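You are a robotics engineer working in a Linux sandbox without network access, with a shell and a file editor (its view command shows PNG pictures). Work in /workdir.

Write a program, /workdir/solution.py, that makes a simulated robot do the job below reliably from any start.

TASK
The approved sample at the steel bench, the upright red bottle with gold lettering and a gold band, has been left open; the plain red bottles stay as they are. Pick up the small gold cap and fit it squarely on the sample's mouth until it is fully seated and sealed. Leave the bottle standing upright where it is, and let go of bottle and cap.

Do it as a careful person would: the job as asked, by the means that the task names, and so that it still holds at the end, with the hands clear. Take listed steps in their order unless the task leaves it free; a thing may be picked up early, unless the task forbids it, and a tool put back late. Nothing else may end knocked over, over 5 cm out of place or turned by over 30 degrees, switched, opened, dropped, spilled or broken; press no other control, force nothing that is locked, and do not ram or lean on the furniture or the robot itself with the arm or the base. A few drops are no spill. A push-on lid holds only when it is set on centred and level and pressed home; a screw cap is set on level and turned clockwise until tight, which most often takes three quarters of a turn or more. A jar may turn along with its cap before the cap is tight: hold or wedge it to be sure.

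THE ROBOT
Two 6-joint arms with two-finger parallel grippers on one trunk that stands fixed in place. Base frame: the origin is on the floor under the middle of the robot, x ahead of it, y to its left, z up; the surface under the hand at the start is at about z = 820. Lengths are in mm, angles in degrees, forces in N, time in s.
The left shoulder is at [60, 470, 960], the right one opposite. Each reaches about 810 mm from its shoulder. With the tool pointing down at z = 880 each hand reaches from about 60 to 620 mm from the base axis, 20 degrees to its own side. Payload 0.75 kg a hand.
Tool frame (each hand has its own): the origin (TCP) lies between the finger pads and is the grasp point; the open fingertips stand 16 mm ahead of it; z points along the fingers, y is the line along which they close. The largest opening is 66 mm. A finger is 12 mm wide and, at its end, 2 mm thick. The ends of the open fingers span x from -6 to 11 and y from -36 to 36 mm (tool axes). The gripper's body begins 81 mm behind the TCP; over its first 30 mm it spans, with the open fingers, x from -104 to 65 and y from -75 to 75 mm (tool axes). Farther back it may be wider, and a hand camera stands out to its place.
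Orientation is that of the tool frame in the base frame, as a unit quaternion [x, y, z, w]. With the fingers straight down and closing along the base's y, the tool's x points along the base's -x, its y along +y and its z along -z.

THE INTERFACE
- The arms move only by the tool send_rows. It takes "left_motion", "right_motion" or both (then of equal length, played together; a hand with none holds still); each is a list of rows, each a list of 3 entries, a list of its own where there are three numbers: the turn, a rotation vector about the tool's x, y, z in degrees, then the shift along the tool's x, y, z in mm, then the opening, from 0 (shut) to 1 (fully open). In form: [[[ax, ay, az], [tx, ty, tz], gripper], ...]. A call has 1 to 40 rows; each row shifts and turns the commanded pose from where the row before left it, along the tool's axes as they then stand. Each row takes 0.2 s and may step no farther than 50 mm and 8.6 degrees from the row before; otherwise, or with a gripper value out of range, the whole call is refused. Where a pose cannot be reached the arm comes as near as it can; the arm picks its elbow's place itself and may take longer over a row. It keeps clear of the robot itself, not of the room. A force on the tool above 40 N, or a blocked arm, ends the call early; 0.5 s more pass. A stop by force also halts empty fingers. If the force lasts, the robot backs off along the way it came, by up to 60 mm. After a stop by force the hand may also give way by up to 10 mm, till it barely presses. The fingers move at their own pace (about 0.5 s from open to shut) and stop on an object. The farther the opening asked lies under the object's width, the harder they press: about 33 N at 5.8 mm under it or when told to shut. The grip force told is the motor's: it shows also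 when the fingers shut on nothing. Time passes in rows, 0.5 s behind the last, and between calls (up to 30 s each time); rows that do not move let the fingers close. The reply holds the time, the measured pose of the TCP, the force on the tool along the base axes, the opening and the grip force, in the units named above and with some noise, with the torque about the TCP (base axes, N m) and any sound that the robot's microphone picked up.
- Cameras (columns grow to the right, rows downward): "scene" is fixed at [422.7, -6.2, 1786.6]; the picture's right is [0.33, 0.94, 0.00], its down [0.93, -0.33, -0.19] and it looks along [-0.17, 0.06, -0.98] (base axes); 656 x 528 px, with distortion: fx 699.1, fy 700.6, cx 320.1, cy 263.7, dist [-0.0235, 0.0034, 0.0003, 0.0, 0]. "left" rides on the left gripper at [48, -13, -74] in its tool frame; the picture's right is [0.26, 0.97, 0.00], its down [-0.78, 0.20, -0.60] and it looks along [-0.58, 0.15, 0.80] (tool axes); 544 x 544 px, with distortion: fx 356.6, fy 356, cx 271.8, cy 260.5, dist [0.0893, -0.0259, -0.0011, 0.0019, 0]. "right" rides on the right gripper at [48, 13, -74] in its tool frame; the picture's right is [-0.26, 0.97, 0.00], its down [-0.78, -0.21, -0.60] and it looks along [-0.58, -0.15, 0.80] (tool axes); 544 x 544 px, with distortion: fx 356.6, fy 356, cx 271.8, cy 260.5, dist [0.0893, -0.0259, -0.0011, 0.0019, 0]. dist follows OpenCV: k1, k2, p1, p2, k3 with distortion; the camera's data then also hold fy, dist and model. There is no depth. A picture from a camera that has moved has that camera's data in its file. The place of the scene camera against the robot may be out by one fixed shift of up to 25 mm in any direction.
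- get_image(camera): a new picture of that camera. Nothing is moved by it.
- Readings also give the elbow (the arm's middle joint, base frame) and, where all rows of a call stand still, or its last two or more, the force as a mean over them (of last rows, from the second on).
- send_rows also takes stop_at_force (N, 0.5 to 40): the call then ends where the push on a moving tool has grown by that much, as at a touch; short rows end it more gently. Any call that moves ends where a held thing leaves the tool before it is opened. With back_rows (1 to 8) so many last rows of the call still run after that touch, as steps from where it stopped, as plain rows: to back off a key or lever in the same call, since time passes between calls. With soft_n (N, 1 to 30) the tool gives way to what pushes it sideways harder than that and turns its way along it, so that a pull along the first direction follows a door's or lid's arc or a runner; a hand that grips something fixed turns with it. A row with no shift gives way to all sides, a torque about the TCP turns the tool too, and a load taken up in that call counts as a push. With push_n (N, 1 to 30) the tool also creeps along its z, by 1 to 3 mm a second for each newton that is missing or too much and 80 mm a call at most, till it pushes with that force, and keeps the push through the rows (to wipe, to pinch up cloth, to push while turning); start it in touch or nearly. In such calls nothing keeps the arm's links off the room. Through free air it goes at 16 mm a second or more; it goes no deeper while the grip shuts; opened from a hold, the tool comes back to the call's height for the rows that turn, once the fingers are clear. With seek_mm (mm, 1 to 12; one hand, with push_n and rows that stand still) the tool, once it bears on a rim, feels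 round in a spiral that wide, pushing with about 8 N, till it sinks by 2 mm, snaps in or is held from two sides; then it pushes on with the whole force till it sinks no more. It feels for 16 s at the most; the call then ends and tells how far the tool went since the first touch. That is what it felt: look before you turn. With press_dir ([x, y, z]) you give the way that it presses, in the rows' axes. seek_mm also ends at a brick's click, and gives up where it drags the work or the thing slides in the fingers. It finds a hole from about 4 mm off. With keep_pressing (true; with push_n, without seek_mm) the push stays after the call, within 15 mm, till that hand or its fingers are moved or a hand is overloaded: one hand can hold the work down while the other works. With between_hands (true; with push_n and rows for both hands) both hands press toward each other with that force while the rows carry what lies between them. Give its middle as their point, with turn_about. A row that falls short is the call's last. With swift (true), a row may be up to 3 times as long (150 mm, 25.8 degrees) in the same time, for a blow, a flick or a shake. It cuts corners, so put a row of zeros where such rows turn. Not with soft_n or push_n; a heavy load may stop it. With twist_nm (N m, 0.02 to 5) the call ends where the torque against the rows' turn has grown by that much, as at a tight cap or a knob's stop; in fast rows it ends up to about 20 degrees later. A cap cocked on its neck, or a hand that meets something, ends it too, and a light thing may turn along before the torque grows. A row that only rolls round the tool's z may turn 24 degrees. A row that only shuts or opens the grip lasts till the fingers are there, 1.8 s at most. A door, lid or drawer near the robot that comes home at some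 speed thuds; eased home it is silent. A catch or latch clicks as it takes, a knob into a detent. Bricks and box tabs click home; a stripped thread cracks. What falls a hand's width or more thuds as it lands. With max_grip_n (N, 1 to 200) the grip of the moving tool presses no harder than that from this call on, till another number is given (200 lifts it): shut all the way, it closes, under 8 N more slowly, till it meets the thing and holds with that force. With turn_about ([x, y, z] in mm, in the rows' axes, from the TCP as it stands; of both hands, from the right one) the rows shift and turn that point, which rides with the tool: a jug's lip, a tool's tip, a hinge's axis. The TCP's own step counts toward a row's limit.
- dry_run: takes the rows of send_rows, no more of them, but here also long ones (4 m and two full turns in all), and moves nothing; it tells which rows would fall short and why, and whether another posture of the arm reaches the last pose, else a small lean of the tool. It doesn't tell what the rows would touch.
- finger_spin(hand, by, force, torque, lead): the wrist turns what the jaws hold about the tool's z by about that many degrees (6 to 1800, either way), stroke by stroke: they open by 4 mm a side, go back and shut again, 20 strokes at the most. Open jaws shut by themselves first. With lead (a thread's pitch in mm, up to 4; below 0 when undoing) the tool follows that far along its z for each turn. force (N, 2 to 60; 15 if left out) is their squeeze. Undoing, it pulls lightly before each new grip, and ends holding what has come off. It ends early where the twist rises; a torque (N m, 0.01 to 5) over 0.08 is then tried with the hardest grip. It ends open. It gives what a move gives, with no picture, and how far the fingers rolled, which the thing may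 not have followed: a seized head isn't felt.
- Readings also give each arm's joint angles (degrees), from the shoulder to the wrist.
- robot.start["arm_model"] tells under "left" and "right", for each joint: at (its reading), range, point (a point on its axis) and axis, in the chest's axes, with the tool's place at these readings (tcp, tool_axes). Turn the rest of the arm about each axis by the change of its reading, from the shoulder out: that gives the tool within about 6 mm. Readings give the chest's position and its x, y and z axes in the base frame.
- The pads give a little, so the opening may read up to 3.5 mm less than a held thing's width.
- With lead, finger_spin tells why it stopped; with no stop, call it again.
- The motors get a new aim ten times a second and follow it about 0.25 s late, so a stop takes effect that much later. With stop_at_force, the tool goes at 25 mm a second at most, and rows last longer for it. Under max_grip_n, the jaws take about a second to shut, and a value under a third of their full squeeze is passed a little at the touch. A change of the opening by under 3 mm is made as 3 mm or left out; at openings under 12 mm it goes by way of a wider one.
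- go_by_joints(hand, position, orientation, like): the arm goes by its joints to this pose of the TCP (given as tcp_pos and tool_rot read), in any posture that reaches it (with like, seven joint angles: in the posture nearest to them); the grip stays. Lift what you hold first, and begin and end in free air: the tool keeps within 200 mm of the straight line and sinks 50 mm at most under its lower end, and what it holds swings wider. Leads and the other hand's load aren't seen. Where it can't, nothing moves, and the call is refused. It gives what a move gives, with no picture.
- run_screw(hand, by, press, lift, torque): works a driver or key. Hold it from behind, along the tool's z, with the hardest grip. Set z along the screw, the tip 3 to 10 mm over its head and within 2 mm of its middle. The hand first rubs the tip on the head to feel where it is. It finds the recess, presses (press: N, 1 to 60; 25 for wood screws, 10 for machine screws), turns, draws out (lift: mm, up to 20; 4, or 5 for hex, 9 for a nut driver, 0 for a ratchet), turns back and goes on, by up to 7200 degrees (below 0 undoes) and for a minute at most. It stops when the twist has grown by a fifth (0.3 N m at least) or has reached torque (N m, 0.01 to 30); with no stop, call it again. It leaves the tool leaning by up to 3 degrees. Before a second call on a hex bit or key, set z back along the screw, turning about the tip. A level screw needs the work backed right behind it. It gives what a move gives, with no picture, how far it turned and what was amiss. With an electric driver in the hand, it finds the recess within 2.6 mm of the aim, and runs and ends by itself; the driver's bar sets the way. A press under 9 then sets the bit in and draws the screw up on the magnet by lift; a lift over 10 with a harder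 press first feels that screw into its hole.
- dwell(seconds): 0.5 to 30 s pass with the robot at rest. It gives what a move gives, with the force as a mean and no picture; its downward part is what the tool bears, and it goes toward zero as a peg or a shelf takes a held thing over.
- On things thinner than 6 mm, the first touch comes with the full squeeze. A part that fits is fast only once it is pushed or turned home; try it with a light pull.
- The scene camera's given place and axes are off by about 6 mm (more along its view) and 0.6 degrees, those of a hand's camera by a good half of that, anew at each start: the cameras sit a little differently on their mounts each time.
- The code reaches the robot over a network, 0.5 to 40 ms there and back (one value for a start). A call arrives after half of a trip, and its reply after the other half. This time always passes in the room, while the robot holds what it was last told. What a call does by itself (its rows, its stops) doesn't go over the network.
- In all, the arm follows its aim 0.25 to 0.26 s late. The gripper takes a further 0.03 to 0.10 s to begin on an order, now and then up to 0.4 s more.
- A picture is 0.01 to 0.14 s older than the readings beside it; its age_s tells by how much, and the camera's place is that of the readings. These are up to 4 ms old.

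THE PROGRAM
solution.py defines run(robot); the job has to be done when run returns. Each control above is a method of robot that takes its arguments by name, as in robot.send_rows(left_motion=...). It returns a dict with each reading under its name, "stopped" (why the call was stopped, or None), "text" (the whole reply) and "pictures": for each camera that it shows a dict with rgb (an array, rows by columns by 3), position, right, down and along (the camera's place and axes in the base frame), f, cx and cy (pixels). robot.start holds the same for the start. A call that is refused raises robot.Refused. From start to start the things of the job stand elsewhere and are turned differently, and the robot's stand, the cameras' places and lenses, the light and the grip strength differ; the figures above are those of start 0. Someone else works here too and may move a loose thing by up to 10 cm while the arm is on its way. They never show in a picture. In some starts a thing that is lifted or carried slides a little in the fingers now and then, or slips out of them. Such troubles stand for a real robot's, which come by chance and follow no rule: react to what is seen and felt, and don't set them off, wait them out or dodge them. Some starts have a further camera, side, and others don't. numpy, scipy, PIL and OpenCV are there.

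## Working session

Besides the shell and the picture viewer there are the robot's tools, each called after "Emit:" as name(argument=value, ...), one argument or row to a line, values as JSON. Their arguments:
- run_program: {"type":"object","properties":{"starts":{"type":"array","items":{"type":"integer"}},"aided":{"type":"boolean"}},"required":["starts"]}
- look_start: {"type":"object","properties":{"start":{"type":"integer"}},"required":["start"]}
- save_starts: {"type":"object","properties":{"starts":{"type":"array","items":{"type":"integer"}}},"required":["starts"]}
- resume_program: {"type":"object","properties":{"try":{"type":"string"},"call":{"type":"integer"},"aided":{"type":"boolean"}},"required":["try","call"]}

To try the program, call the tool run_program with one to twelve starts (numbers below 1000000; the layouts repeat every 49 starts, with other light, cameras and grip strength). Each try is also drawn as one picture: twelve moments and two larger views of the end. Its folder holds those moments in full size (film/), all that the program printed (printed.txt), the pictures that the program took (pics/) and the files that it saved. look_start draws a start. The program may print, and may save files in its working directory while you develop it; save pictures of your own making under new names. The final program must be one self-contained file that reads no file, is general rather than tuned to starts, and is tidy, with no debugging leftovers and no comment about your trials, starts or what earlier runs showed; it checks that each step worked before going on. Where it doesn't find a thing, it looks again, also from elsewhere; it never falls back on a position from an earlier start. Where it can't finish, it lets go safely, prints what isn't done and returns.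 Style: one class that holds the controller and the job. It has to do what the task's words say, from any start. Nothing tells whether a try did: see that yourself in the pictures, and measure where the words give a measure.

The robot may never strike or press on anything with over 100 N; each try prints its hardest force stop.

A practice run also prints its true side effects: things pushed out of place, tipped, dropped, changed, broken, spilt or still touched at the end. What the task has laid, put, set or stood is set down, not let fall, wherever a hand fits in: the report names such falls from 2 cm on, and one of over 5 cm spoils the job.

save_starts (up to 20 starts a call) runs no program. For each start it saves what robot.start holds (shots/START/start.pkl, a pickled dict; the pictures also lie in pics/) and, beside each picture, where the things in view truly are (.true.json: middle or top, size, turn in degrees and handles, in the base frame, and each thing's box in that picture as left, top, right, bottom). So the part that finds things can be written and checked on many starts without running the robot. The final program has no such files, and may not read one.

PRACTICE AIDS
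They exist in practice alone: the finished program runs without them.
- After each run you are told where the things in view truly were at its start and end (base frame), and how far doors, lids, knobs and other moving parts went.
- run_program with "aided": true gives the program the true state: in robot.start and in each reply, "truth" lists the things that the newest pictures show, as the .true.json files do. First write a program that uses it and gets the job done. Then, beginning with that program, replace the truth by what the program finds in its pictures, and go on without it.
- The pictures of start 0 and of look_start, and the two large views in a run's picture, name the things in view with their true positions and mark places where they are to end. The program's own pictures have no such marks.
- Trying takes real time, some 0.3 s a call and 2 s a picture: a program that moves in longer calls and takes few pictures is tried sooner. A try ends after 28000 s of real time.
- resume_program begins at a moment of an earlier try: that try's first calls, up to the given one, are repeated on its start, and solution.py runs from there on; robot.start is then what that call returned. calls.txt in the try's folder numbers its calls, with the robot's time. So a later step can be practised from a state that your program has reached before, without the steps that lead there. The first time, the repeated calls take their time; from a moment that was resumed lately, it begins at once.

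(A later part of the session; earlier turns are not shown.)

```bash
cd /workdir && sed -n 330,900p dev/main.py
```

```text
def lettering(view, bottle):
    """The share of a bottle's near side that bears gold marks."""
    angles = np.radians(bearing(view.origin - bottle.origin) + np.linspace(-65, 65, 60))
    wall = np.array([ring(height, np.interp(height, (-208, -70), (38, 48)), angles)
                     for height in np.arange(-195, -70, 1.5)])
    pixels = project(view, bottle.origin + wall @ swing(UP, bottle.axis).T)
    shades = np.log(sample(view.rgb, pixels) + 8)
    yellowness = shades[..., 1] - shades[..., 2]
    return np.mean(yellowness > np.percentile(yellowness, 35) + 0.25)


class CapFitter:
    """Controller for the two soft arms, and the job that they do."""

    def __init__(self, robot):
        self.robot = robot
        self.reading = robot.start
        self.fixed_cameras = [name for name in robot.start["pictures"] if name not in HANDS]
        self.arms = {hand: self.describe_arm(hand) for hand in HANDS}
        self.mouth = None  # of the sample, as last seen
        self.plain_bottles = []
        self.carrier = None  # the hand that holds the cap
        self.held = None  # the cap's rim and axis in that hand's tool frame
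        self.capped = False
        self.snapped = False

    # ------------------------------------------------------------------ arms

    def describe_arm(self, hand):
        start = self.robot.start
        model = start["arm_model"][hand]
        shoulder, elbow, wrist = np.array(model["point"])[[1, 3, 5]]
        position, axes = self.pose(hand)
        camera = start["pictures"][hand]
        return SimpleNamespace(
            shoulder=start["chest position"] + shoulder @ np.array(start["chest axes"]),
            upper=length(elbow - shoulder), fore=length(wrist - elbow),
            hand=length(model["tcp"] - wrist),
            eye=(camera["position"] - position) @ axes, sight=camera["along"] @ axes,
            play=PLAY.copy(), sag=SAG.copy(), opening=1.0, aim=None, sinking=False)

    def pose(self, hand):
        return (np.array(self.reading[hand + "_tcp_pos"], float),
                Rotation.from_quat(self.reading[hand + "_tool_rot"]).as_matrix())

    def where(self, hand, point):
        position, axes = self.pose(hand)
        return position + axes @ point

    def posture(self, hand):
        return self.inverse(hand, *self.pose(hand))

    def to_wrist(self, hand, position, axes):
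        arm = self.arms[hand]
        return position - arm.hand * axes[:, 2] - arm.shoulder

    def forward(self, hand, posture):
        arm = self.arms[hand]
        upper = turn(UP * posture[0]) @ turn(ASIDE * posture[1])
        fore = upper @ turn(ASIDE * posture[2])
        axes = fore @ turn(posture[3:]) @ leaning(0, 90)
        return (arm.shoulder + arm.upper * upper[:, 0] + arm.fore * fore[:, 0]
                + arm.hand * axes[:, 2]), axes

    def inverse(self, hand, position, axes):
        arm = self.arms[hand]
        wrist = self.to_wrist(hand, position, axes)
        cosine = (wrist @ wrist - arm.upper ** 2 - arm.fore ** 2) / (2 * arm.upper * arm.fore)
        bend = np.arccos(np.clip(cosine, -0.99, 0.99))
        rise = (np.arctan2(wrist[2], length(wrist[:2]))
                + np.arctan2(arm.fore * np.sin(bend), arm.upper + arm.fore * np.cos(bend)))
        shoulder, elbow = np.degrees([-rise, bend])
        fore = turn(UP * bearing(wrist)) @ turn(ASIDE * (shoulder + elbow))
        return np.r_[bearing(wrist), shoulder, elbow,
                     turn_vector(fore.T @ axes @ leaning(0, 90).T)]

    def levers(self, hand, point):
        """How far a point of the tool goes for a degree of each joint."""
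        posture = self.posture(hand)
        poses = [self.forward(hand, posture + step) for step in 0.01 * np.eye(6)]
        moved = np.array([position + axes @ point for position, axes in poses])
        return (moved - self.where(hand, point)).T / 0.01

    def outward(self, hand, place, lean, skew=0.0):
        return leaning(bearing(place - self.arms[hand].shoulder) + skew, lean)

    def stretch(self, hand, place, lean, skew=0.0):
        return length(self.to_wrist(hand, place, self.outward(hand, place, lean, skew)))

    def easy_lean(self, hand, place, least, most=55):
        """The smallest lean that lets the arm work at a place with a bent elbow."""
        return next((lean for lean in range(least, most)
                     if self.stretch(hand, place, lean) < EASY_REACH), most)

    # ---------------------------------------------------------------- motion

    def send(self, hand, aim, pace):
        """Take the commanded pose to that of a posture, straight where that can be.

        Rows cannot take the wrist through its stretched position, and they need
        a known pose to start from; in those cases the arm goes by its joints.
        """
        arm = self.arms[hand]
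        arm.sinking = False
        pitches = self.posture(hand)[4], aim[4]
        if arm.aim is not None and (min(pitches) > 10 or max(pitches) < -10):
            start, axes = self.forward(hand, arm.aim)
            end, end_axes = self.forward(hand, aim)
            shift, twist = (end - start) @ axes, turn_vector(axes.T @ end_axes)
            count = int(np.clip(np.ceil(max(length(shift) / pace, length(twist) / 6)), 1, 38))
            arm.aim = aim
            self.play(hand, [(twist / count, shift @ turn(twist * row / count) / count)
                             for row in range(count)])
            if arm.aim is not None:
                return
        if abs(aim[5]) < 4:
            aim = np.r_[aim[:5], np.clip(aim[5], -0.3 * abs(aim[4]), 0.3 * abs(aim[4]))]
        position, axes = self.forward(hand, aim)
        reply = self.robot.go_by_joints(
            hand=hand, position=position.tolist(),
            orientation=Rotation.from_matrix(axes).as_quat().tolist(),
            like=[*self.reading[hand + "_joint angles"][:4], 0, float(aim[4]), 0])
        arm.aim = aim
        self.take_in(hand, reply)

    def play(self, hand, steps):
        """Play steps of turn and shift, and let the arm come to rest."""
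        rows = [[twist.tolist(), shift.tolist(), self.arms[hand].opening]
                for twist, shift in steps + [np.zeros((2, 3))] * 2]
        self.take_in(hand, self.robot.send_rows(**{hand + "_motion": rows}))

    def take_in(self, hand, reply):
        self.reading = reply
        if reply["stopped"]:
            self.arms[hand].aim = self.posture(hand)
        elif "out of reach" in reply["text"]:
            self.arms[hand].aim = None
        if self.capped and any(line.startswith("heard") and "snap" in line
                               for line in reply["text"].splitlines()):
            self.snapped = True
        if self.carrier and reply[self.carrier + "_gripper_width"] < CAP_HEIGHT - 5:
            self.carrier = None
            raise RuntimeError("the cap slipped out of the fingers")

    def set_opening(self, hand, opening):
        self.arms[hand].opening = opening
        self.play(hand, [])

    def drive(self, hand, change, pace=30.0, free=True):
        """Turn the joints by so much, aiming beyond friction's dead band.

        Joints that are to stand still are aimed at the band's middle. Moves in
        free air also teach where the band lies.
        """
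        arm = self.arms[hand]
        before, way = self.posture(hand), np.sign(change)
        self.send(hand, before + change + arm.sag + way * arm.play, pace)
        if free and not self.reading["stopped"]:
            went = self.posture(hand) - before
            moved = abs(went) > 0.3 * PLAY
            way = np.where(moved, np.sign(went), way)
            error = arm.aim - before - went - arm.sag - way * arm.play
            error *= moved | (error * way > 0)
            arm.sag += 0.45 * error
            arm.play = np.clip(arm.play + 0.25 * way * error, 0.6 * PLAY, 1.5 * PLAY)

    def move(self, hand, place, axes, point=TCP, tolerance=20.0, pace=30.0):
        """Bring a point of the tool to a place, with the tool turned as given."""
        goal = self.inverse(hand, place - axes @ point, axes)
        self.drive(hand, goal - self.posture(hand), pace)
        for _ in range(4):
            error = place - self.where(hand, point)
            change = goal - self.posture(hand)
            change[abs(change) < 1 + tolerance / 10] = 0
            if length(error) < tolerance and not change[3:].any():
                return
            if length(error) < 25:
                levers = self.levers(hand, point)
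                change[:3] = np.linalg.solve(levers[:, :3], error - levers[:, 3:] @ change[3:])
            self.drive(hand, change, min(pace, 15))
        if length(place - self.where(hand, point)) > tolerance + 15:
            raise RuntimeError(f"the {hand} arm does not get where it is sent")

    def shift(self, hand, vector):
        position, axes = self.forward(hand, self.arms[hand].aim)
        self.send(hand, self.inverse(hand, position + vector, axes), pace=4)

    def lower(self, hand, point, place, tolerance=3.0):
        """Sink a point of the tool to a place in small steps; tell if it met something.

        While all joints keep turning one way, their friction does not show, and
        each step can mend the sideways error.
        """
        position, axes = self.pose(hand)
        change = self.inverse(hand, position - UP, axes) - self.posture(hand)
        if not self.arms[hand].sinking:
            self.drive(hand, change * (0, 1, 1, 0, 1, 0), pace=8, free=False)
        unmet = 0.0
        for _ in range(20):
            before = self.where(hand, point)
            error = place - before
            step = np.clip(-error[2], 0, 3)
            if unmet > 6.5 or step < 1 and length(flat(error)) < tolerance:
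                break
            self.shift(hand, 0.7 * flat(error) - step * UP)
            sunk = (before - self.where(hand, point))[2]
            unmet = 0.0 if sunk > 0.6 * step else unmet + step - sunk
        self.arms[hand].sinking = True
        return unmet > 6.5

    def load(self, hand):
        """The upward push on the tool that the shoulder's torque stands for."""
        lever = self.pose(hand)[0] - self.arms[hand].shoulder
        torque = (np.cross(lever, self.reading[hand + "_force"])
                  + 1000 * np.array(self.reading[hand + "_ft_torque"]))
        return torque @ np.cross(lever, UP) / length(flat(lever)) ** 2

    def rise(self, hand):
        """Go up to travel height, drawing back as far as the elbow needs."""
        position, axes = self.pose(hand)
        if position[2] < TRAVEL_HEIGHT - 20:
            self.move(hand, self.overhead(hand, position, axes), axes)

    def overhead(self, hand, position, axes):
        place = flat(position) + UP * max(position[2], TRAVEL_HEIGHT)
        back = unit(flat(self.arms[hand].shoulder - place))
        for _ in range(25):
            if length(self.to_wrist(hand, place, axes)) > EASY_REACH:
                place += 10 * back
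        return place

    def travel(self, hand, position, axes):
        """Go to a pose by a way that leads over the bottles."""
        if length(flat(position - self.pose(hand)[0])) > 60:
            self.rise(hand)
            if position[2] < TRAVEL_HEIGHT - 30:
                self.move(hand, self.overhead(hand, position, axes), axes)
        self.move(hand, position, axes)

    def rest(self, hand):
        shoulder = self.arms[hand].shoulder
        azimuth = -50 * np.sign(shoulder[1])
        position = flat(shoulder) + turn(UP * azimuth) @ (270 * AHEAD) + UP * (TRAVEL_HEIGHT + 30)
        if length(position - self.pose(hand)[0]) > 25:
            self.travel(hand, position, leaning(azimuth, 10))

    # ----------------------------------------------------------------- sight

    def look(self, camera):
        view = make_view(self.robot.get_image(camera=camera)["pictures"][camera])
        if camera in HANDS:
            position, axes = self.pose(camera)
            half = self.reading[camera + "_gripper_width"] / 2
            for side in (-1, 1):
                corners = position + ((FINGER + half * ASIDE) * (1, side, 1)) @ axes.T
                local = (silhouette(view, corners) - view.origin) @ view.axes @ view.lens.T
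                pixels = local[:, :2] / np.maximum(local[:, 2:], 10)
                cv2.fillConvexPoly(view.fingers, pixels.astype(np.int32), 1)
            dark = (view.rgb.max(2) < 110) & (view.gold + view.red < 0.5)
            near = cv2.dilate(view.fingers, np.ones((31, 31), np.uint8))
            view.fingers = cv2.dilate(near * dark, np.ones((9, 9), np.uint8))
        return view

    def vantage(self, hand, target, distance, lean, skew=0.0):
        """The pose from which a hand's camera looks at a target."""
        arm = self.arms[hand]
        position = target
        for _ in range(4):
            axes = self.outward(hand, position, lean, skew)
            position = target - axes @ (arm.eye + distance * arm.sight)
        return position, axes

    def watch(self, hand, mouth):
        """Post a hand where it sees a whole bottle and leaves room for the other."""
        for step in range(8):
            position, axes = self.vantage(hand, mouth - 25 * UP, 255 + 20 * step, 22 + 2 * step)
            if length(self.to_wrist(hand, position, axes)) < EASY_REACH + 10:
                break
        if length(position - self.pose(hand)[0]) > 20:
            self.travel(hand, position, axes)

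    def within_reach(self, place):
        return place[0] > 150 and any(
            self.stretch(hand, place, 55) < FULL_REACH for hand in HANDS)

    def nearest_hand(self, place):
        return min(HANDS, key=lambda hand: length(place - self.arms[hand].shoulder))

    def sightings(self, solid):
        """Places where a solid may stand: by the fixed cameras, then by the hands."""
        for camera in self.fixed_cameras:
            yield [place for place in patches(self.look(camera), solid) if self.within_reach(place)]
        for azimuth in (50, 20, -10):
            for hand in HANDS:
                self.rest(OTHER[hand])
                shoulder = self.arms[hand].shoulder
                heading = -azimuth * np.sign(shoulder[1])
                position = flat(shoulder) + turn(UP * heading) @ (270 * AHEAD)
                self.travel(hand, position + UP * (TRAVEL_HEIGHT + 30), leaning(heading, 5))
                yield [place for place in patches(self.look(hand), solid) if self.within_reach(place)]

    @staticmethod
    def locate(view, solid, guess, radius):
        """Fit an upright solid near a guess, or wherever nearby it has been put."""
        others = sorted(patches(view, solid), key=lambda place: length(place - guess))
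        for place in [guess] + [place for place in others if length(place - guess) < 160]:
            found = fit(view, solid, place, UP, radius)
            if found.support > 0.45:
                return found
            radius = 30
        return None

    def compare(self, hand):
        """Where the mouth lies for the carrying hand, and the cap's axis against the bottle's.

        The watching hand sees all of that, but badly along its line of sight;
        there the carrying hand's view of the neck sets it right.
        """
        own, other = self.look(hand), self.look(OTHER[hand])
        cap = self.see_held_cap(own)
        bottle = self.locate(other, BOTTLE, self.mouth, 20)
        if bottle is None or length(bottle.origin - self.mouth) > 30:
            self.mouth = None
            raise RuntimeError("the sample is not where it was")
        far_cap = fit(other, CAP, cap.origin, cap.axis, 30, 5)
        if far_cap.support < 0.3:
            raise RuntimeError("the watching hand does not see the cap")
        frame = swing(bottle.axis, UP)
        state = np.r_[frame @ (far_cap.origin - bottle.origin), np.cross(UP, frame @ far_cap.axis)]
        depth = np.r_[0.015 * (far_cap.origin - other.origin), 0, 0, 0]
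        spread = far_cap.spread + bottle.spread + np.outer(depth, depth)
        if length(state[:2]) < 15:
            middle, axis, normal, lead = mirror_plane(own, cap.origin - state[:3], UP, cap)
            if lead > 1.25:
                side = swing(axis, UP) @ normal
                effect = np.array([np.r_[side, 0, 0, 0], np.r_[0, 0, 0, np.cross(UP, side)]])
                seen = normal @ (cap.origin - middle), normal @ cap.axis
                doubt = effect @ spread @ effect.T + np.diag([0.25, np.radians(0.4)]) ** 2
                state += spread @ effect.T @ np.linalg.solve(doubt, seen - effect @ state)
        return cap.origin - state[:3], unit(UP + np.cross(state[3:], UP))

    def see_held_cap(self, view):
        position, axes = self.pose(self.carrier)
        cap = fit(view, CAP, position + axes @ self.held.rim, axes @ self.held.axis, 8, 8)
        if cap.support < 0.35:
            raise RuntimeError("the cap is not seen in the fingers")
        self.held = SimpleNamespace(rim=(cap.origin - position) @ axes, axis=cap.axis @ axes)
        return cap

    # ------------------------------------------------------------------- job

    def find_sample(self):
        """Tell the sample from the plain bottles by its gold marks."""
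        for places in self.sightings(BOTTLE):
            for place in sorted(places, key=lambda place: length(flat(place))):
                for hand in reversed(HANDS):
                    if self.stretch(hand, place, 55) > FULL_REACH + 90:
                        continue
                    self.watch(hand, place)
                    view = self.look(hand)
                    bottle = self.locate(view, BOTTLE, place, 40)
                    if bottle and lettering(view, bottle) > 0.02:
                        self.mouth = bottle.origin
                        self.plain_bottles = [spot for spot in places if spot is not place]
                        return
                    self.rest(hand)
        raise RuntimeError("the sample bottle is not found")

    def clearance(self, place, axes):
        """Room between the hand and the bottles on its way in to a place."""
        corners = place + HAND_CORNERS @ axes.T
        back = np.cross(UP, axes[:, 1])
        corners = np.vstack([corners + step * back for step in range(0, 160, 30)])
        return min(np.linalg.norm(flat(corners - bottle), axis=1).min()
                   for bottle in [self.mouth, *self.plain_bottles]) - BOTTLE_RADIUS

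    def free_skew(self, hand, place, lean):
        """The turn off the arm's own line that keeps the hand clear of the bottles."""
        skews = sorted(range(-60, 61, 10), key=abs)
        return max(skews, key=lambda skew: min(
            self.clearance(place, self.outward(hand, place, lean, skew)), 35))

    def carrying_lean(self, hand, cap):
        return max(self.easy_lean(hand, self.mouth + GRIP_HEIGHT * UP, 40),
                   self.easy_lean(hand, cap + GRIP_HEIGHT * UP, 40))

    def serves(self, hand):
        return self.stretch(hand, self.mouth + GRIP_HEIGHT * UP, 55) < FULL_REACH

    def pick(self, hand, place):
        """Take the cap that stands near a place; tell whether it is now held."""
        lean = self.carrying_lean(hand, place) if self.serves(hand) else self.easy_lean(hand, place, 40)
        skew = self.free_skew(hand, place, lean)
        self.travel(hand, *self.vantage(hand, place, 250, 22, skew))
        cap = self.locate(self.look(hand), CAP, place, 40)
        if cap is None:
            return False
        axes = self.outward(hand, cap.origin, lean, self.free_skew(hand, cap.origin, lean))
        back = np.cross(UP, axes[:, 1])
        for stand_off in (55 * back + 35 * UP, 15 * back + 12 * UP):
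            self.move(hand, cap.origin + GRIP_HEIGHT * UP + stand_off, axes, tolerance=6, pace=15)
            before, cap = cap, self.locate(self.look(hand), CAP, cap.origin, 20)
            if cap is None or length(cap.origin - before.origin) > 35:
                raise RuntimeError("the cap is not where it was")
        self.move(hand, cap.origin + GRIP_HEIGHT * UP, axes, tolerance=2.5, pace=5)
        self.set_opening(hand, 0.0)
        if abs(self.reading[hand + "_gripper_width"] - 2 * CAP_RADIUS + 1) > 3.5:
            raise RuntimeError("the fingers missed the cap")
        position, axes = self.pose(hand)
        self.carrier = hand
        self.held = SimpleNamespace(rim=(cap.origin - position) @ axes * (1, 0, 1), axis=UP @ axes)
        self.see_held_cap(self.look(hand))
        return True

    def fetch_cap(self):
        for places in self.sightings(CAP):
            for place in sorted(places, key=lambda place: length(flat(place - self.mouth))):
                if length(flat(place - self.mouth)) > BOTTLE_RADIUS + CAP_RADIUS:
                    hand = self.nearest_hand(place)
                    if self.pick(hand, place):
                        return
                    self.rest(hand)
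        raise RuntimeError("the gold cap is not found")

    def hand_over(self):
        """Set the cap down where the other hand can take it, and take it there."""
        giver, taker = self.carrier, OTHER[self.carrier]
        rim = self.where(giver, self.held.rim)
        spot = flat(self.mouth) + (-70, 185, rim[2])
        axes = self.pose(giver)[1]
        shoulder = self.arms[giver].shoulder
        self.move(giver, rim + 35 * UP, axes, self.held.rim)
        axes = turn(UP * (bearing(spot - shoulder) - bearing(rim - shoulder))) @ axes
        self.move(giver, spot + 25 * UP, axes, self.held.rim, tolerance=5)
        self.set_down(spot)
        self.rest(giver)
        if not self.pick(taker, spot):
            raise RuntimeError("the cap is not where it was set down")

    def set_down(self, spot):
        hand = self.carrier
        if not self.lower(hand, self.held.rim, spot - 30 * UP):
            raise RuntimeError("the bench is not felt under the cap")
        self.let_go(hand)

    def let_go(self, hand):
        """Take the load off the arm, then open the fingers."""
        self.drive(hand, np.zeros(6), pace=10, free=False)
        self.carrier = None
        self.set_opening(hand, 1.0)

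    def centre(self, hand):
        """Bring the cap level and a finger's width over the mouth; give the mouth's place."""
        for _ in range(6):
            mouth, axis = self.compare(hand)
            gap = self.where(hand, self.held.rim) - mouth
            if length(flat(axis)) < np.radians(1.5) and length(gap - HOVER * UP) < 5:
                return mouth
            axes = swing(axis, UP) @ self.pose(hand)[1]
            self.move(hand, mouth + HOVER * UP, axes, self.held.rim, tolerance=3, pace=8)
        raise RuntimeError("the cap does not come to rest over the mouth")

    def dip(self, hand, bias):
        """Lower the cap onto the mouth; tell whether it went down over the neck."""
        mouth = self.centre(hand) + bias
        self.lower(hand, self.held.rim, mouth + 8 * UP, tolerance=1.5)
        mouth = self.compare(hand)[0] + bias
        self.lower(hand, self.held.rim, mouth + 2.5 * UP, tolerance=0.6)
        self.capped = True
        self.lower(hand, self.held.rim, mouth - (SEAT_DEPTH + 8) * UP)
        self.capped = self.where(hand, self.held.rim)[2] < mouth[2] - SEAT_DEPTH / 2
        if not self.capped:
            self.move(hand, mouth + HOVER * UP, self.pose(hand)[1], self.held.rim, 4, pace=4)
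        return self.capped

    def set_on(self):
        """Carry the cap to the sample and slide it down the neck."""
        hand = self.carrier
        self.rise(hand)
        self.watch(OTHER[hand], self.mouth)
        cap = self.see_held_cap(self.look(hand))
        axes = swing(cap.axis, UP) @ self.pose(hand)[1]
        back = unit(flat(self.arms[hand].shoulder - self.mouth))
        axes = turn(UP * (bearing(back) - bearing(np.cross(UP, axes[:, 1])))) @ axes
        self.move(hand, self.mouth + 25 * UP + 65 * back, axes, self.held.rim, tolerance=8)
        for bias in [TCP, TCP, *ring(0, 1.2, np.radians([0, 180, 90, 270]))]:
            if self.dip(hand, bias):
                return
        raise RuntimeError("the cap does not go over the neck")

    def bear_down(self, hand, point, most):
        """Press straight down with growing force till the cap snaps home."""
        arm = self.arms[hand]
        posture = self.posture(hand)
        give = np.degrees(np.degrees(-self.levers(hand, point)[2]) / STIFFNESS)
        aim = posture + arm.sag + np.eye(6)[1] * arm.play
        for force in np.arange(3, most + 1, 3):
            if self.snapped:
                break
            aim += 0.7 * (posture - self.posture(hand)) * (1, 0, 1, 1, 1, 1)
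            self.send(hand, aim + force * give, pace=4)
            if self.reading["stopped"]:
                break

    def press_home(self):
        hand = self.carrier
        self.bear_down(hand, self.held.rim, 15)
        top = self.where(hand, self.held.rim + CAP_HEIGHT * self.held.axis)
        self.let_go(hand)
        axes = self.pose(hand)[1]
        self.move(hand, top + 18 * UP, axes, FINGERTIP, tolerance=6, pace=8)
        if not self.snapped:
            self.set_opening(hand, 0.0)
            self.move(hand, top + 8 * UP, axes, FINGERTIP, tolerance=2.5, pace=5)
            self.lower(hand, FINGERTIP, top - 15 * UP)
            self.bear_down(hand, FINGERTIP, 33)
            self.move(hand, top + 18 * UP, axes, FINGERTIP, tolerance=6, pace=8)
        if not self.snapped:
            raise RuntimeError("the cap is not heard to snap home")

    def work(self):
        for hand in HANDS:
            self.rest(hand)
        self.find_sample()
        self.fetch_cap()
        if not self.serves(self.carrier):
            self.hand_over()
        self.set_on()
        self.press_home()
        for hand in HANDS:
            self.rest(hand)

    def do_job(self):
        try:
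            self.work()
            print("The cap is seated on the sample.")
        except (RuntimeError, self.robot.Refused) as trouble:
            print("Not done:", trouble)


def run(robot):
    CapFitter(robot).do_job()
```

```bash
cd /workdir && cat dev/wrap.py dev/ld.py dev/ed.py dev/show.py dev/rc.py
```

```text
# ---- development wrapper: logs estimates beside the truth ----
import pickle, traceback, inspect
np.set_printoptions(precision=2, suppress=True, linewidth=220)
_fit = fit
FITS = []
def fit(view, solid, guess, upright, radius, *a, **k):
    f = _fit(view, solid, guess, upright, radius, *a, **k)
    FITS.append(dict(n=view.n, cam=view.cam, solid=solid.colour, guess=np.array(guess), up=np.array(upright), radius=radius, args=a, out=dict(vars(f)), by=inspect.stack()[1].function))
    print('    fit', view.n, view.cam, solid.colour, f.origin, 'ax', np.degrees(f.axis), 'sup %.2f' % f.support)
    return f
_lettering = lettering
def lettering(v, b):
    s = _lettering(v, b); print('    lettering %.3f' % s); return s
class Spy:
    def __init__(s, robot):
        s.r = robot; s.start = robot.start; s.Refused = robot.Refused; s.n = 0; s.truth = {}; s.log = []; s.last = robot.start; s.maxtilt = 0; s.note(robot.start, 'start')
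    def note(s, rep, tag):
        t = rep.get('truth') or []
        for o in (t.get('things', t) if isinstance(t, dict) else t): s.truth[o['name']] = o
        s.cap = s.truth.get('gold bottle cap'); s.bot = s.truth.get('approved sample bottle')
        if s.bot: s.maxtilt = max(s.maxtilt, s.bot['tilt'])
        r = {k: v for k, v in rep.items() if k not in ('pictures', 'truth')}
        r['pics'] = {c: {k: v for k, v in p.items() if k != 'rgb'} for c, p in (rep.get('pictures') or {}).items()}
        r.update(n=s.n, tag=tag, cap=s.cap, bot=s.bot); s.log.append(r); s.n += 1
        return rep
    def rel(s):
        if not (s.cap and s.bot): return ''
        return 'TRUE rel %s tilt %s %s' % (np.array(s.cap['centre']) - s.bot['centre'] - [0, 0, 117.5], s.cap['tilt'], s.bot['tilt'])
    def get_image(s, **k): return s.note(s.r.get_image(**k), 'pic')
    def go_by_joints(s, **k): return s.send_rows(**k)
    def send_rows(s, **k):
        st = [f.function for f in inspect.stack()[1:9]]
        tag = '<'.join([f for f in st if f not in ('play', 'send', 'shift', 'go_by_joints', 'drive', 'work', 'do_job', 'run', '<module>', 'main')][:3])
        h = k.get('hand') or [x for x in k if x.endswith('_motion')][0][:-7]
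        r = s.note(s.r.go_by_joints(**k), 'J' + tag) if 'hand' in k else s.note(s.r.send_rows(**k), tag)
        aim = s.job.inverse(h, np.array(k['position']), Rotation.from_quat(k['orientation']).as_matrix()) if 'hand' in k else s.job.arms[h].aim
        if aim is None: aim = np.zeros(6)
        s.log[-1].update(hand=h, aim=aim.copy())
        ex = [l for l in r['text'].split('\n') if not l.startswith(('t:', 'left', 'right', 'chest'))]
        q = s.job.inverse(h, np.array(r[h + '_tcp_pos']), Rotation.from_quat(r[h + '_tool_rot']).as_matrix()); s.log[-1]['q'] = q
        print(s.n - 1, h[0], tag, r[h + '_tcp_pos'], 'F', r[h + '_force'], 'w', r[h + '_gripper_width'], 'lag', (aim - q).round(1), s.rel(), *ex)
        return r
class Dev(CapFitter):
    def look(s, c):
        v = super().look(c); v.n = s.robot.n - 1; v.cam = c; return v
    def compare(s, hand):
        m, a = super().compare(hand); g = s.where(hand, s.held.rim) - m
        s.robot.log[-1].update(gap=g, axis=a)
        print('  COMPARE gap', g, 'tilt', np.degrees(a[:2]), s.robot.rel()); return m, a
    def dip(s, *a):
        r = super().dip(*a); s.dips = getattr(s, 'dips', []) + [bool(r)]; return r
def run(robot):
    spy = Spy(robot)
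    if not all(c in (robot.start.get('pictures') or {}) for c in HANDS):
        o = {h: float(robot.start[h + '_gripper_width'] > 60) for h in HANDS}
        spy.start = dict(robot.start, pictures={c: spy.get_image(camera=c)['pictures'][c] for c in ('scene',) + HANDS})
        spy.start.setdefault('arm_model', {h: dict(point=np.array([[60.0, 470.0, -48.1], [60.0, 470.0, 0.0], [60.0, 470.0, 0.0], [132.1, 345.8, 270.0], [223.7, 188.0, 352.0], [269.5, 109.1, 392.9]]) * (1, g, 1), tcp=[268.2, g * 111.3, 193.2]) for h, g in zip(HANDS, (1, -1))})
    spy.job = job = Dev(spy)
    if spy.start is not robot.start:
        for h in HANDS: job.arms[h].opening = o[h]
    try: job.do_job()
    except Exception: print(traceback.format_exc())
    pickle.dump((spy.log, FITS), open('log.pkl', 'wb'))
    print('END t', job.reading['t'], 'calls', spy.n, 'snapped', job.snapped, 'dips', getattr(job, 'dips', []), spy.rel(), 'maxtilt', spy.maxtilt, 'stops', sum(bool(r['stopped']) for r in spy.log))
import builtins, io
_out = io.StringIO()
def print(*a):
    builtins.print(*a, file=_out); s = str(a[0])
    if not (s.startswith(' ') or s.isdigit()): builtins.print(*a)
    if s == 'END': open('trace.txt', 'w').write(_out.getvalue())
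import sys,pickle,glob,cv2,os
sys.path.insert(0,os.path.dirname(__file__))
import numpy as np
np.set_printoptions(precision=1,suppress=True,linewidth=220)
def load(run):
    L,F=pickle.load(open(run+'/log.pkl','rb'))[:2]
    files=sorted(f for f in glob.glob(run+'/pics/*.png') if not os.path.basename(f).startswith('000_'))
    P=[r for r in L if r['tag']=='pic']
    for r,f in zip(P,files): r['file']=f
    last=None
    for r in L:
        if 'left_tcp_pos' in r: last=r
        r['reading']=last
    return L,F
def picture(r):
    (c,p),=r['pics'].items();assert r['file'].endswith(c+'.png')
    return dict(p,rgb=cv2.imread(r['file'])[...,::-1])
def rel(r):
    if not(r['cap'] and r['bot']): return np.zeros(3)
    return np.array(r['cap']['centre'])-r['bot']['centre']-[0,0,117.5]
def load_(r,h):
    l=np.array(r[h+'_tcp_pos'])-[60,470 if h=='left' else -470,960]
    return (np.cross(l,r[h+'_force'])+1000*np.array(r[h+'_ft_torque']))@np.cross(l,[0,0,1])/(l[:2]@l[:2])
def s(a,f='%.1f'): return '['+' '.join(f%x for x in a)+']'
if __name__=='__main__':
    L,F=load(sys.argv[1]);a=int(sys.argv[2]) if len(sys.argv)>2 else 1;b=int(sys.argv[3]) if len(sys.argv)>3 else None
    for r in L[a:b]:
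        tr='T'+s(rel(r))+' %s %s'%(r['cap']['tilt'],r['bot']['tilt']) if r['cap'] and r['bot'] else ''
        if 'hand' in r:
            h=r['hand'];ex=[l for l in r['text'].split('\n') if not l.startswith(('t:','left','right','chest'))]
            print(r['n'],h[0],'<'.join(r['tag'].split('<')[:2]),s(r[h+'_tcp_pos']),'F'+s(r[h+'_force'],'%.0f'),'L%.0f'%load_(r,h),'w%.0f'%r[h+'_gripper_width'],'lag'+s(r['aim']-r['q']),tr,*[e[:150] for e in ex])
        for f in F:
            if f['n']==r['n']: print('  ',r['n'],f['cam'][0],f['solid'],s(f['out']['origin']),'ax'+s(np.degrees(f['out']['axis'][:2])),'%.2f'%f['out']['support'])
        if 'gap' in r: print('  CMP',s(r['gap']),s(np.degrees(r['axis'][:2])),tr)
def sub(*pairs,f='/workdir/dev/main.py'):
    s=open(f).read()
    for a,b in pairs:
        if isinstance(a,tuple):
            assert s.count(a[0])==1,(s.count(a[0]),a[0]); i=s.index(a[0]); j=s.index(a[1],i+1); s=s[:i]+b+s[j:]
        else:
            assert s.count(a)==1,(s.count(a),a); s=s.replace(a,b)
    open(f,'w').write(s)
from ld import *
import main as M
from mont import mont
def view(L,n):
    r=L[n];p=picture(r);c,=r['pics']
    J=M.CapFitter.__new__(M.CapFitter);J.reading=r['reading'];J.robot=M.SimpleNamespace(get_image=lambda camera:{'pictures':{camera:p}})
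    return J.look(c)
def draw(v,fits,z=1):
    im=np.clip(v.rgb[...,::-1]+v.fingers[...,None]*[60,0,0],0,255).astype(np.uint8);im=cv2.resize(im,None,fx=z,fy=z,interpolation=cv2.INTER_CUBIC)
    for solid,o in fits:
        P,n,_=M.contour(v,M.CAP if solid=='gold' else M.BOTTLE,o['origin'],o['axis'])
        for p in M.project(v,P): cv2.circle(im,tuple(int(round(((a+.5)*z-.5)*8)) for a in p),7,(0,255,0),-1,cv2.LINE_AA,3)
    return im
if __name__=='__main__':
    L,F=load(sys.argv[1]);ns=[int(a) for a in sys.argv[2:]] or sorted({f['n'] for f in F})
    ims=[draw(view(L,n),[(f['solid'],f['out']) for f in F if f['n']==n]) for n in ns]
    mont(ims,'dev/m1.png',min(4,len(ns)),480 if len(ns)>3 else 544,ns)
"""replay compare() on logged runs"""
from ld import *
import main as M
from main import *
from multiprocessing import Pool
def replay(run):
    cv2.setNumThreads(1)
    L,F=load(run);out=[];lead=[0]
    mp=M.mirror_plane
    def spy(*a):
        r=mp(*a);lead[0]=r[-1];return r
    M.mirror_plane=spy
    for r in L:
        if 'gap' not in r or not r['cap']: continue
        a,b=L[r['n']-1],r;(h,),(o,)=a['pics'],b['pics']
        f=[f for f in F if f['n']==a['n']][0]
        J=CapFitter.__new__(CapFitter);J.reading=r['reading'];J.carrier=h;P={h:picture(a),o:picture(b)}
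        J.robot=SimpleNamespace(get_image=lambda camera:{'pictures':{camera:P[camera]}})
        p,R=J.pose(h);J.held=SimpleNamespace(rim=(f['guess']-p)@R,axis=f['up']@R);J.mouth=[f for f in F if f['n']==b['n']][0]['guess'];lead[0]=0
        try: m,ax=J.compare(h)[:2]
        except RuntimeError as e: print(run,r['n'],e);continue
        T=rel(r);g=J.where(h,J.held.rim)-m;u=unit(flat(R[:,2]));t=np.cross(UP,u)
        if np.hypot(*T[:2])<6: out.append([r['n'],T[2],(g-T)@u,(g-T)@t,(g-T)[2],np.degrees(np.hypot(*ax[:2]))-r['cap']['tilt'],lead[0]])
    M.mirror_plane=mp
    return np.array(out)
if __name__=='__main__':
    A=[]
    for run,o in zip(sys.argv[1:],Pool(2).map(replay,sys.argv[1:])):
        if not len(o): continue
        A.append(o[:,2:6].mean(0));print(run[5:],len(o),'rad tan z tilt mean',s(o[:,2:6].mean(0),'%.2f'),'sd',s(o[:,2:6].std(0),'%.2f'),'lead',s(np.percentile(o[:,6],[0,50])),'bad',[int(x[0]) for x in o if np.hypot(*x[2:4])>1.5])
    print('all',s(np.mean(A,0),'%.2f'),s(np.std(A,0),'%.2f'))
```

```bash
cd /workdir && ls runs/013_start0 && python3 dev/ld.py runs/013_start15 | cut -c1-170
```

```text
calls.txt
film
film.png
log.pkl
pics
printed.txt
solution.py
1 l Jmove<travel [232.6 265.0 1145.5] F[6 -9 11] L2 w66 lag[-0.0 -1.5 0.4 0.2 -0.5 -0.0] T[60.0 200.0 -226.5] 0 0
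2 r Jmove<travel [231.5 -263.8 1144.0] F[7 9 9] L0 w66 lag[-0.5 -1.6 0.2 -0.3 -0.4 0.5] T[60.0 200.0 -226.5] 0 0
4 r move<travel [343.4 -149.9 1096.8] F[-10 -11 -7] L-3 w66 lag[-0.0 -0.4 -0.5 0.1 -0.3 -0.1] T[60.0 200.0 -226.5] 0 0
   5 r red [443.4 -53.9 1045.8] ax[0.7 -2.0] 0.76
7 l move<travel [385.7 206.7 1107.5] F[-10 7 -8] L-4 w66 lag[0.6 -0.4 -0.7 0.2 -0.3 -0.3] T[60.0 200.0 -226.5] 0 0
8 l move<travel [386.4 212.9 900.8] F[2 -3 6] L6 w66 lag[0.1 -0.0 -0.3 -0.2 0.3 -0.2] T[60.0 200.0 -226.5] 0 0
   9 l gold [495.5 133.9 826.6] ax[-1.6 1.1] 0.87
10 l Jmove<pick [453.3 168.3 884.4] F[2 -3 7] L7 w66 lag[0.1 -0.1 0.3 0.0 -0.8 -0.1] T[60.0 200.0 -226.5] 0 0
   11 l gold [495.2 139.1 827.7] ax[-2.2 0.4] 0.85
12 l move<pick [480.7 147.3 861.0] F[-12 7 5] L2 w66 lag[0.2 -0.2 -1.1 0.1 -0.1 0.1] T[60.0 200.0 -226.5] 0 0
   13 l gold [494.9 140.2 826.6] ax[-1.9 0.4] 0.77
14 l move<pick [495.3 140.5 847.6] F[-12 8 4] L1 w66 lag[0.1 -0.4 -0.8 0.1 -0.2 0.2] T[60.0 200.0 -226.5] 0 0
15 l set_opening<pick [495.9 140.4 847.7] F[-8 6 5] L2 w35 lag[0.1 -0.5 -0.7 0.0 -0.1 0.2] T[58.0 196.0 -225.5] 1 0
   16 l gold [492.6 137.3 826.0] ax[-2.0 -0.8] 0.55
17 l Jmove<rise [496.5 139.9 1105.8] F[-2 -0 -10] L-9 w35 lag[0.1 -2.1 -1.2 -0.0 0.5 -0.4] T[58.0 196.0 31.5] 2 0
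   18 l gold [492.5 136.0 1082.2] ax[0.5 0.1] 0.73
19 l move<set_on [408.8 2.7 1097.2] F[-10 15 -8] L-4 w35 lag[-0.0 0.0 -1.3 0.1 -0.4 -0.1] T[-29.0 60.0 23.5] 2 0
   20 l gold [404.5 -0.1 1074.3] ax[-2.6 2.8] 0.81
   21 r red [440.3 -55.6 1046.9] ax[-0.2 -2.4] 0.78
   21 r gold [412.4 1.8 1071.3] ax[-0.1 1.6] 0.77
  CMP [-27.8 58.4 22.1] [0.0 4.0] T[-29.0 60.0 23.5] 2 0
22 l move<centre [438.3 -56.2 1088.3] F[-13 21 -10] L-5 w35 lag[-0.3 -0.2 -1.5 0.1 0.5 0.2] T[0.0 2.0 14.5] 2 0
23 l move<centre [437.2 -58.9 1095.0] F[9 -14 3] L-1 w35 lag[-0.2 -2.2 -0.5 0.1 -0.1 0.2] T[-1.0 -1.0 20.5] 2 0
24 l move<centre [437.4 -57.0 1087.4] F[10 -16 5] L1 w35 lag[0.1 -2.3 -0.1 -0.1 -0.1 0.1] T[0.0 2.0 13.5] 2 0
25 l move<centre [437.3 -57.0 1091.1] F[-4 7 -10] L-7 w35 lag[-0.3 -2.5 -0.3 -0.0 -0.7 0.2] T[-1.0 2.0 17.5] 2 0
   26 l gold [433.0 -57.9 1067.0] ax[0.1 -3.9] 0.72
   27 r red [440.4 -55.4 1046.8] ax[-0.1 -2.4] 0.77
   27 r gold [440.6 -52.7 1062.9] ax[0.2 -3.4] 0.69
  CMP [1.0 4.1 15.3] [1.8 -0.1] T[-1.0 2.0 17.5] 2 0
28 l move<centre [436.9 -60.6 1091.2] F[16 -21 8] L2 w35 lag[-0.4 -2.4 -0.2 0.1 -0.1 0.3] T[0.0 -2.0 17.5] 3 0
   29 l gold [433.5 -61.5 1067.2] ax[-1.7 -3.8] 0.73
   30 r red [440.8 -55.3 1046.7] ax[-0.0 -2.4] 0.77
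   30 r gold [441.4 -56.2 1062.8] ax[-1.6 -3.0] 0.68
  CMP [-0.5 -1.3 16.9] [-2.9 -1.7] T[0.0 -2.0 17.5] 3 0
31 l move<centre [438.7 -58.8 1090.5] F[12 -19 4] L-0 w35 lag[0.1 -2.4 0.0 -0.4 -0.0 0.0] T[0.0 -1.0 14.5] 3 0
   32 l gold [434.2 -61.4 1065.9] ax[-3.1 3.3] 0.84
   33 r red [440.4 -55.4 1046.6] ax[-0.1 -2.4] 0.77
   33 r gold [440.9 -56.8 1060.3] ax[-0.1 1.4] 0.66
  CMP [1.6 0.2 13.1] [0.2 3.9] T[0.0 -1.0 14.5] 3 0
34 l move<centre [436.8 -60.5 1088.3] F[-11 19 -7] L-2 w35 lag[-0.3 -0.4 -1.2 0.2 0.3 0.1] T[-1.0 -1.0 12.5] 2 0
35 l move<centre [437.7 -61.0 1091.4] F[6 -11 -0] L-3 w35 lag[0.0 -2.7 -0.9 -0.2 -0.1 0.1] T[0.0 -2.0 15.5] 2 0
   36 l gold [433.5 -62.0 1067.0] ax[-3.4 -0.6] 0.84
   37 r red [440.5 -55.5 1046.5] ax[-0.1 -2.4] 0.77
   37 r gold [439.8 -56.8 1061.9] ax[0.3 -3.1] 0.67
  CMP [0.9 0.7 14.5] [1.1 -0.2] T[0.0 -2.0 15.5] 2 0
38 l lower<dip [437.6 -61.1 1089.0] F[17 -24 9] L2 w35 lag[-0.1 -2.6 -0.4 -0.2 -0.1 0.1] T[0.0 -2.0 13.5] 2 0
39 l lower<dip [437.6 -61.5 1085.4] F[17 -23 8] L2 w35 lag[-0.2 -2.7 -0.5 -0.1 0.1 0.1] T[0.0 -2.0 9.5] 2 0
   40 l gold [433.6 -62.4 1061.0] ax[-3.3 -0.5] 0.84
   41 r red [440.2 -55.6 1046.7] ax[-0.2 -2.4] 0.77
   41 r gold [440.1 -57.3 1055.7] ax[0.5 -2.7] 0.68
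  CMP [-0.6 -1.7 9.5] [-0.9 -1.7] T[0.0 -2.0 9.5] 2 0
42 l lower<dip [437.5 -61.4 1082.7] F[17 -25 8] L2 w35 lag[-0.1 -2.9 -0.0 -0.0 -0.1 0.0] T[-1.0 -2.0 7.5] 2 0
43 l lower<dip [436.4 -60.1 1080.2] F[15 -22 6] L1 w35 lag[0.1 -2.7 -0.3 0.0 -0.0 -0.1] T[-2.0 -1.0 4.5] 2 0
44 l lower<dip [436.3 -60.0 1079.5] F[16 -24 7] L1 w35 lag[0.2 -2.5 -0.3 0.0 -0.2 -0.3] T[-2.0 -1.0 3.5] 2 0
45 l lower<dip [437.1 -59.8 1079.6] F[16 -24 8] L2 w35 lag[0.3 -2.5 -0.2 0.0 -0.4 -0.3] T[-1.0 -1.0 3.5] 2 0
46 l lower<dip [437.3 -59.8 1078.3] F[15 -25 8] L2 w35 lag[0.3 -2.4 -0.3 0.1 -0.3 -0.2] T[-1.0 -1.0 2.5] 2 0
47 l lower<dip [438.0 -59.3 1078.2] F[15 -24 8] L2 w35 lag[0.3 -2.3 -0.6 0.1 -0.0 -0.5] T[0.0 0.0 2.5] 2 0
48 l lower<dip [438.8 -59.2 1077.7] F[15 -23 8] L3 w35 lag[0.2 -2.3 -0.2 -0.0 -0.2 -0.2] T[1.0 0.0 2.5] 2 0
49 l lower<dip [439.2 -59.5 1076.2] F[14 -22 8] L2 w35 lag[0.1 -2.4 0.2 -0.0 -0.4 -0.2] T[1.0 -1.0 0.5] 2 0
50 l lower<dip [439.2 -59.8 1076.2] F[15 -22 9] L3 w35 lag[0.0 -2.5 0.8 -0.1 -0.8 -0.1] T[1.0 -1.0 0.5] 2 0
51 l move<dip [436.7 -60.8 1090.1] F[-14 22 -10] L-5 w35 lag[-0.1 -0.3 -1.5 0.2 0.7 0.1] T[-1.0 -2.0 14.5] 2 0
   52 l gold [432.4 -62.0 1065.9] ax[-3.7 0.2] 0.83
   53 r red [440.2 -55.7 1046.7] ax[-0.2 -2.5] 0.77
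   53 r gold [439.3 -56.8 1060.7] ax[-0.0 -2.0] 0.66
  CMP [-1.7 -1.3 14.6] [-1.3 -0.9] T[-1.0 -2.0 14.5] 2 0
54 l move<centre [438.3 -60.1 1092.3] F[-8 10 -2] L-0 w35 lag[0.2 -0.7 -0.5 -0.3 -0.4 -0.0] T[0.0 -2.0 16.5] 1 0
   55 l gold [433.4 -61.6 1067.8] ax[-2.2 0.8] 0.84
   56 r red [440.7 -55.4 1046.9] ax[0.0 -2.4] 0.77
   56 r gold [439.7 -57.1 1062.8] ax[1.4 -1.4] 0.65
  CMP [0.7 0.4 15.0] [1.5 1.1] T[0.0 -2.0 16.5] 1 0
57 l move<centre [437.8 -60.7 1092.4] F[-7 11 -3] L-1 w35 lag[-0.2 -0.6 -0.9 0.1 0.2 0.0] T[0.0 -2.0 16.5] 2 0
   58 l gold [433.6 -61.6 1067.9] ax[-3.8 -0.3] 0.84
   59 r red [440.3 -55.6 1047.0] ax[-0.1 -2.4] 0.77
   59 r gold [440.4 -56.5 1063.0] ax[0.0 -2.6] 0.67
  CMP [0.1 -0.3 15.9] [1.6 1.0] T[0.0 -2.0 16.5] 2 0
60 l move<centre [437.6 -61.3 1093.3] F[15 -21 7] L1 w35 lag[-0.2 -2.9 0.4 0.2 -0.6 -0.1] T[0.0 -2.0 17.5] 4 0
   61 l gold [434.3 -61.7 1068.8] ax[-5.3 -1.2] 0.84
   62 r red [440.2 -55.6 1047.0] ax[-0.1 -2.4] 0.77
   62 r gold [441.4 -56.5 1063.7] ax[-1.6 -3.4] 0.67
  CMP [1.8 0.5 16.4] [-1.5 -1.0] T[0.0 -2.0 17.5] 4 0
63 l move<centre [436.8 -61.7 1092.1] F[11 -19 3] L-2 w35 lag[0.0 -2.9 0.3 0.1 -0.4 0.1] T[-1.0 -3.0 16.5] 2 0
   64 l gold [432.5 -62.4 1067.5] ax[-3.5 -0.1] 0.84
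   65 r red [440.0 -55.8 1047.0] ax[-0.2 -2.5] 0.77
   65 r gold [439.2 -57.5 1062.5] ax[0.4 -2.4] 0.66
  CMP [-0.8 -1.0 15.6] [0.5 0.1] T[-1.0 -3.0 16.5] 2 0
66 l lower<dip [436.8 -61.7 1092.1] F[16 -24 7] L1 w35 lag[-0.1 -2.9 0.5 0.1 -0.7 0.0] T[-1.0 -3.0 16.5] 2 0
67 l lower<dip [436.5 -61.5 1088.0] F[18 -26 8] L1 w35 lag[0.0 -3.1 0.7 0.1 -0.9 0.0] T[-2.0 -2.0 12.5] 2 0
68 l lower<dip [436.3 -61.2 1085.6] F[15 -25 8] L1 w35 lag[0.1 -3.0 0.7 0.1 -1.0 -0.1] T[-2.0 -2.0 9.5] 2 0
69 l lower<dip [436.8 -60.7 1084.3] F[17 -25 8] L1 w35 lag[0.2 -2.9 0.3 0.1 -0.7 -0.2] T[-1.0 -2.0 8.5] 2 0
   70 l gold [432.5 -61.7 1059.8] ax[-3.4 -0.2] 0.84
   71 r red [440.5 -55.4 1047.0] ax[-0.0 -2.3] 0.77
   71 r gold [439.4 -56.4 1054.6] ax[0.2 -2.5] 0.68
  CMP [-1.3 -0.9 7.9] [-1.0 -1.2] T[-1.0 -2.0 8.5] 2 0
72 l lower<dip [437.7 -59.6 1081.5] F[16 -25 7] L1 w35 lag[0.1 -2.8 0.3 0.2 -0.8 -0.0] T[0.0 -1.0 5.5] 2 0
73 l lower<dip [437.8 -60.0 1080.2] F[15 -24 7] L2 w35 lag[0.2 -2.8 0.5 0.2 -0.9 -0.1] T[0.0 -1.0 4.5] 2 0
74 l lower<dip [438.6 -59.5 1078.9] F[15 -24 7] L1 w35 lag[0.1 -2.8 0.3 0.2 -0.6 -0.1] T[1.0 -1.0 3.5] 2 0
75 l lower<dip [438.7 -59.5 1076.0] F[16 -23 8] L2 w35 lag[0.0 -2.8 0.5 0.2 -0.7 -0.0] T[1.0 -1.0 0.5] 2 0
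76 l lower<dip [438.3 -59.6 1072.7] F[16 -23 7] L2 w35 lag[0.0 -2.9 0.7 0.1 -0.9 0.0] T[0.0 -1.0 -2.5] 2 0
77 l lower<dip [438.3 -59.3 1068.3] F[16 -23 6] L1 w35 lag[-0.0 -2.9 0.5 0.1 -0.9 0.2] T[0.0 0.0 -7.5] 2 0
78 l lower<dip [438.3 -59.5 1067.0] F[16 -22 6] L1 w35 lag[-0.0 -2.8 0.4 0.2 -0.7 0.1] T[0.0 -1.0 -8.5] 2 0
79 l lower<dip [438.3 -58.7 1061.9] F[17 -24 6] L1 w35 lag[-0.1 -2.8 0.2 0.1 -0.7 0.2] T[0.0 0.0 -13.5] 2 0
80 l lower<dip [438.5 -59.2 1062.3] F[13 -18 5] L1 w35 lag[-0.2 -2.6 0.4 0.1 -0.8 0.2] T[1.0 0.0 -13.5] 2 0
81 l lower<dip [438.1 -59.4 1059.2] F[15 -21 6] L1 w35 lag[-0.1 -2.7 0.5 0.1 -0.9 -0.1] T[0.0 0.0 -16.5] 2 0
82 l lower<dip [438.0 -59.3 1055.4] F[15 -21 6] L2 w35 lag[-0.1 -2.6 0.3 0.1 -0.7 0.1] T[0.0 -1.0 -20.5] 2 0
83 l lower<dip [438.3 -60.1 1054.5] F[15 -21 6] L2 w35 lag[-0.1 -2.6 0.5 0.1 -0.7 0.0] T[0.0 -1.0 -20.5] 2 0
84 l lower<dip [437.7 -59.4 1054.7] F[15 -20 7] L2 w35 lag[-0.1 -2.4 0.6 0.1 -0.8 0.1] T[0.0 -1.0 -21.5] 2 0
85 l lower<dip [437.8 -59.5 1054.7] F[14 -20 9] L4 w35 lag[-0.1 -2.2 0.6 0.1 -0.7 0.0] T[0.0 -1.0 -21.5] 2 0
86 l bear_down<press_home [437.5 -59.1 1053.8] F[-1 2 6] L6 w35 lag[-0.1 0.1 -0.2 0.1 0.7 -0.1] T[0.0 0.0 -21.5] 2 0
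87 l bear_down<press_home [436.9 -58.4 1052.8] F[-2 4 9] L10 w35 lag[-0.0 0.7 -0.0 0.2 1.0 -0.1] T[-1.0 0.0 -22.5] 2 0 heard: snap
88 l let_go<press_home [436.2 -58.0 1052.8] F[6 -9 1] L-1 w35 lag[0.0 -1.7 -0.1 0.3 -0.6 -0.2] T[-1.0 1.0 -22.5] 1 0
89 l set_opening<let_go [436.3 -58.2 1053.2] F[5 -8 2] L0 w66 lag[-0.0 -1.8 -0.1 -0.2 -0.7 0.1] T[0.0 0.0 -22.5] 0 0
90 l move<press_home [424.2 -53.0 1090.8] F[-0 4 -10] L-9 w66 lag[-0.1 -2.7 -0.7 0.2 -0.3 -0.1] T[0.0 0.0 -22.5] 0 0
91 l move<travel [230.8 268.9 1146.4] F[3 -7 4] L0 w66 lag[-0.2 -0.8 -0.2 -0.2 0.1 0.0] T[0.0 0.0 -22.5] 0 0
92 r move<travel [231.3 -264.2 1142.5] F[8 9 8] L0 w66 lag[-0.1 -1.3 0.2 -0.0 -0.1 0.1] T[0.0 0.0 -22.5] 0 0
```

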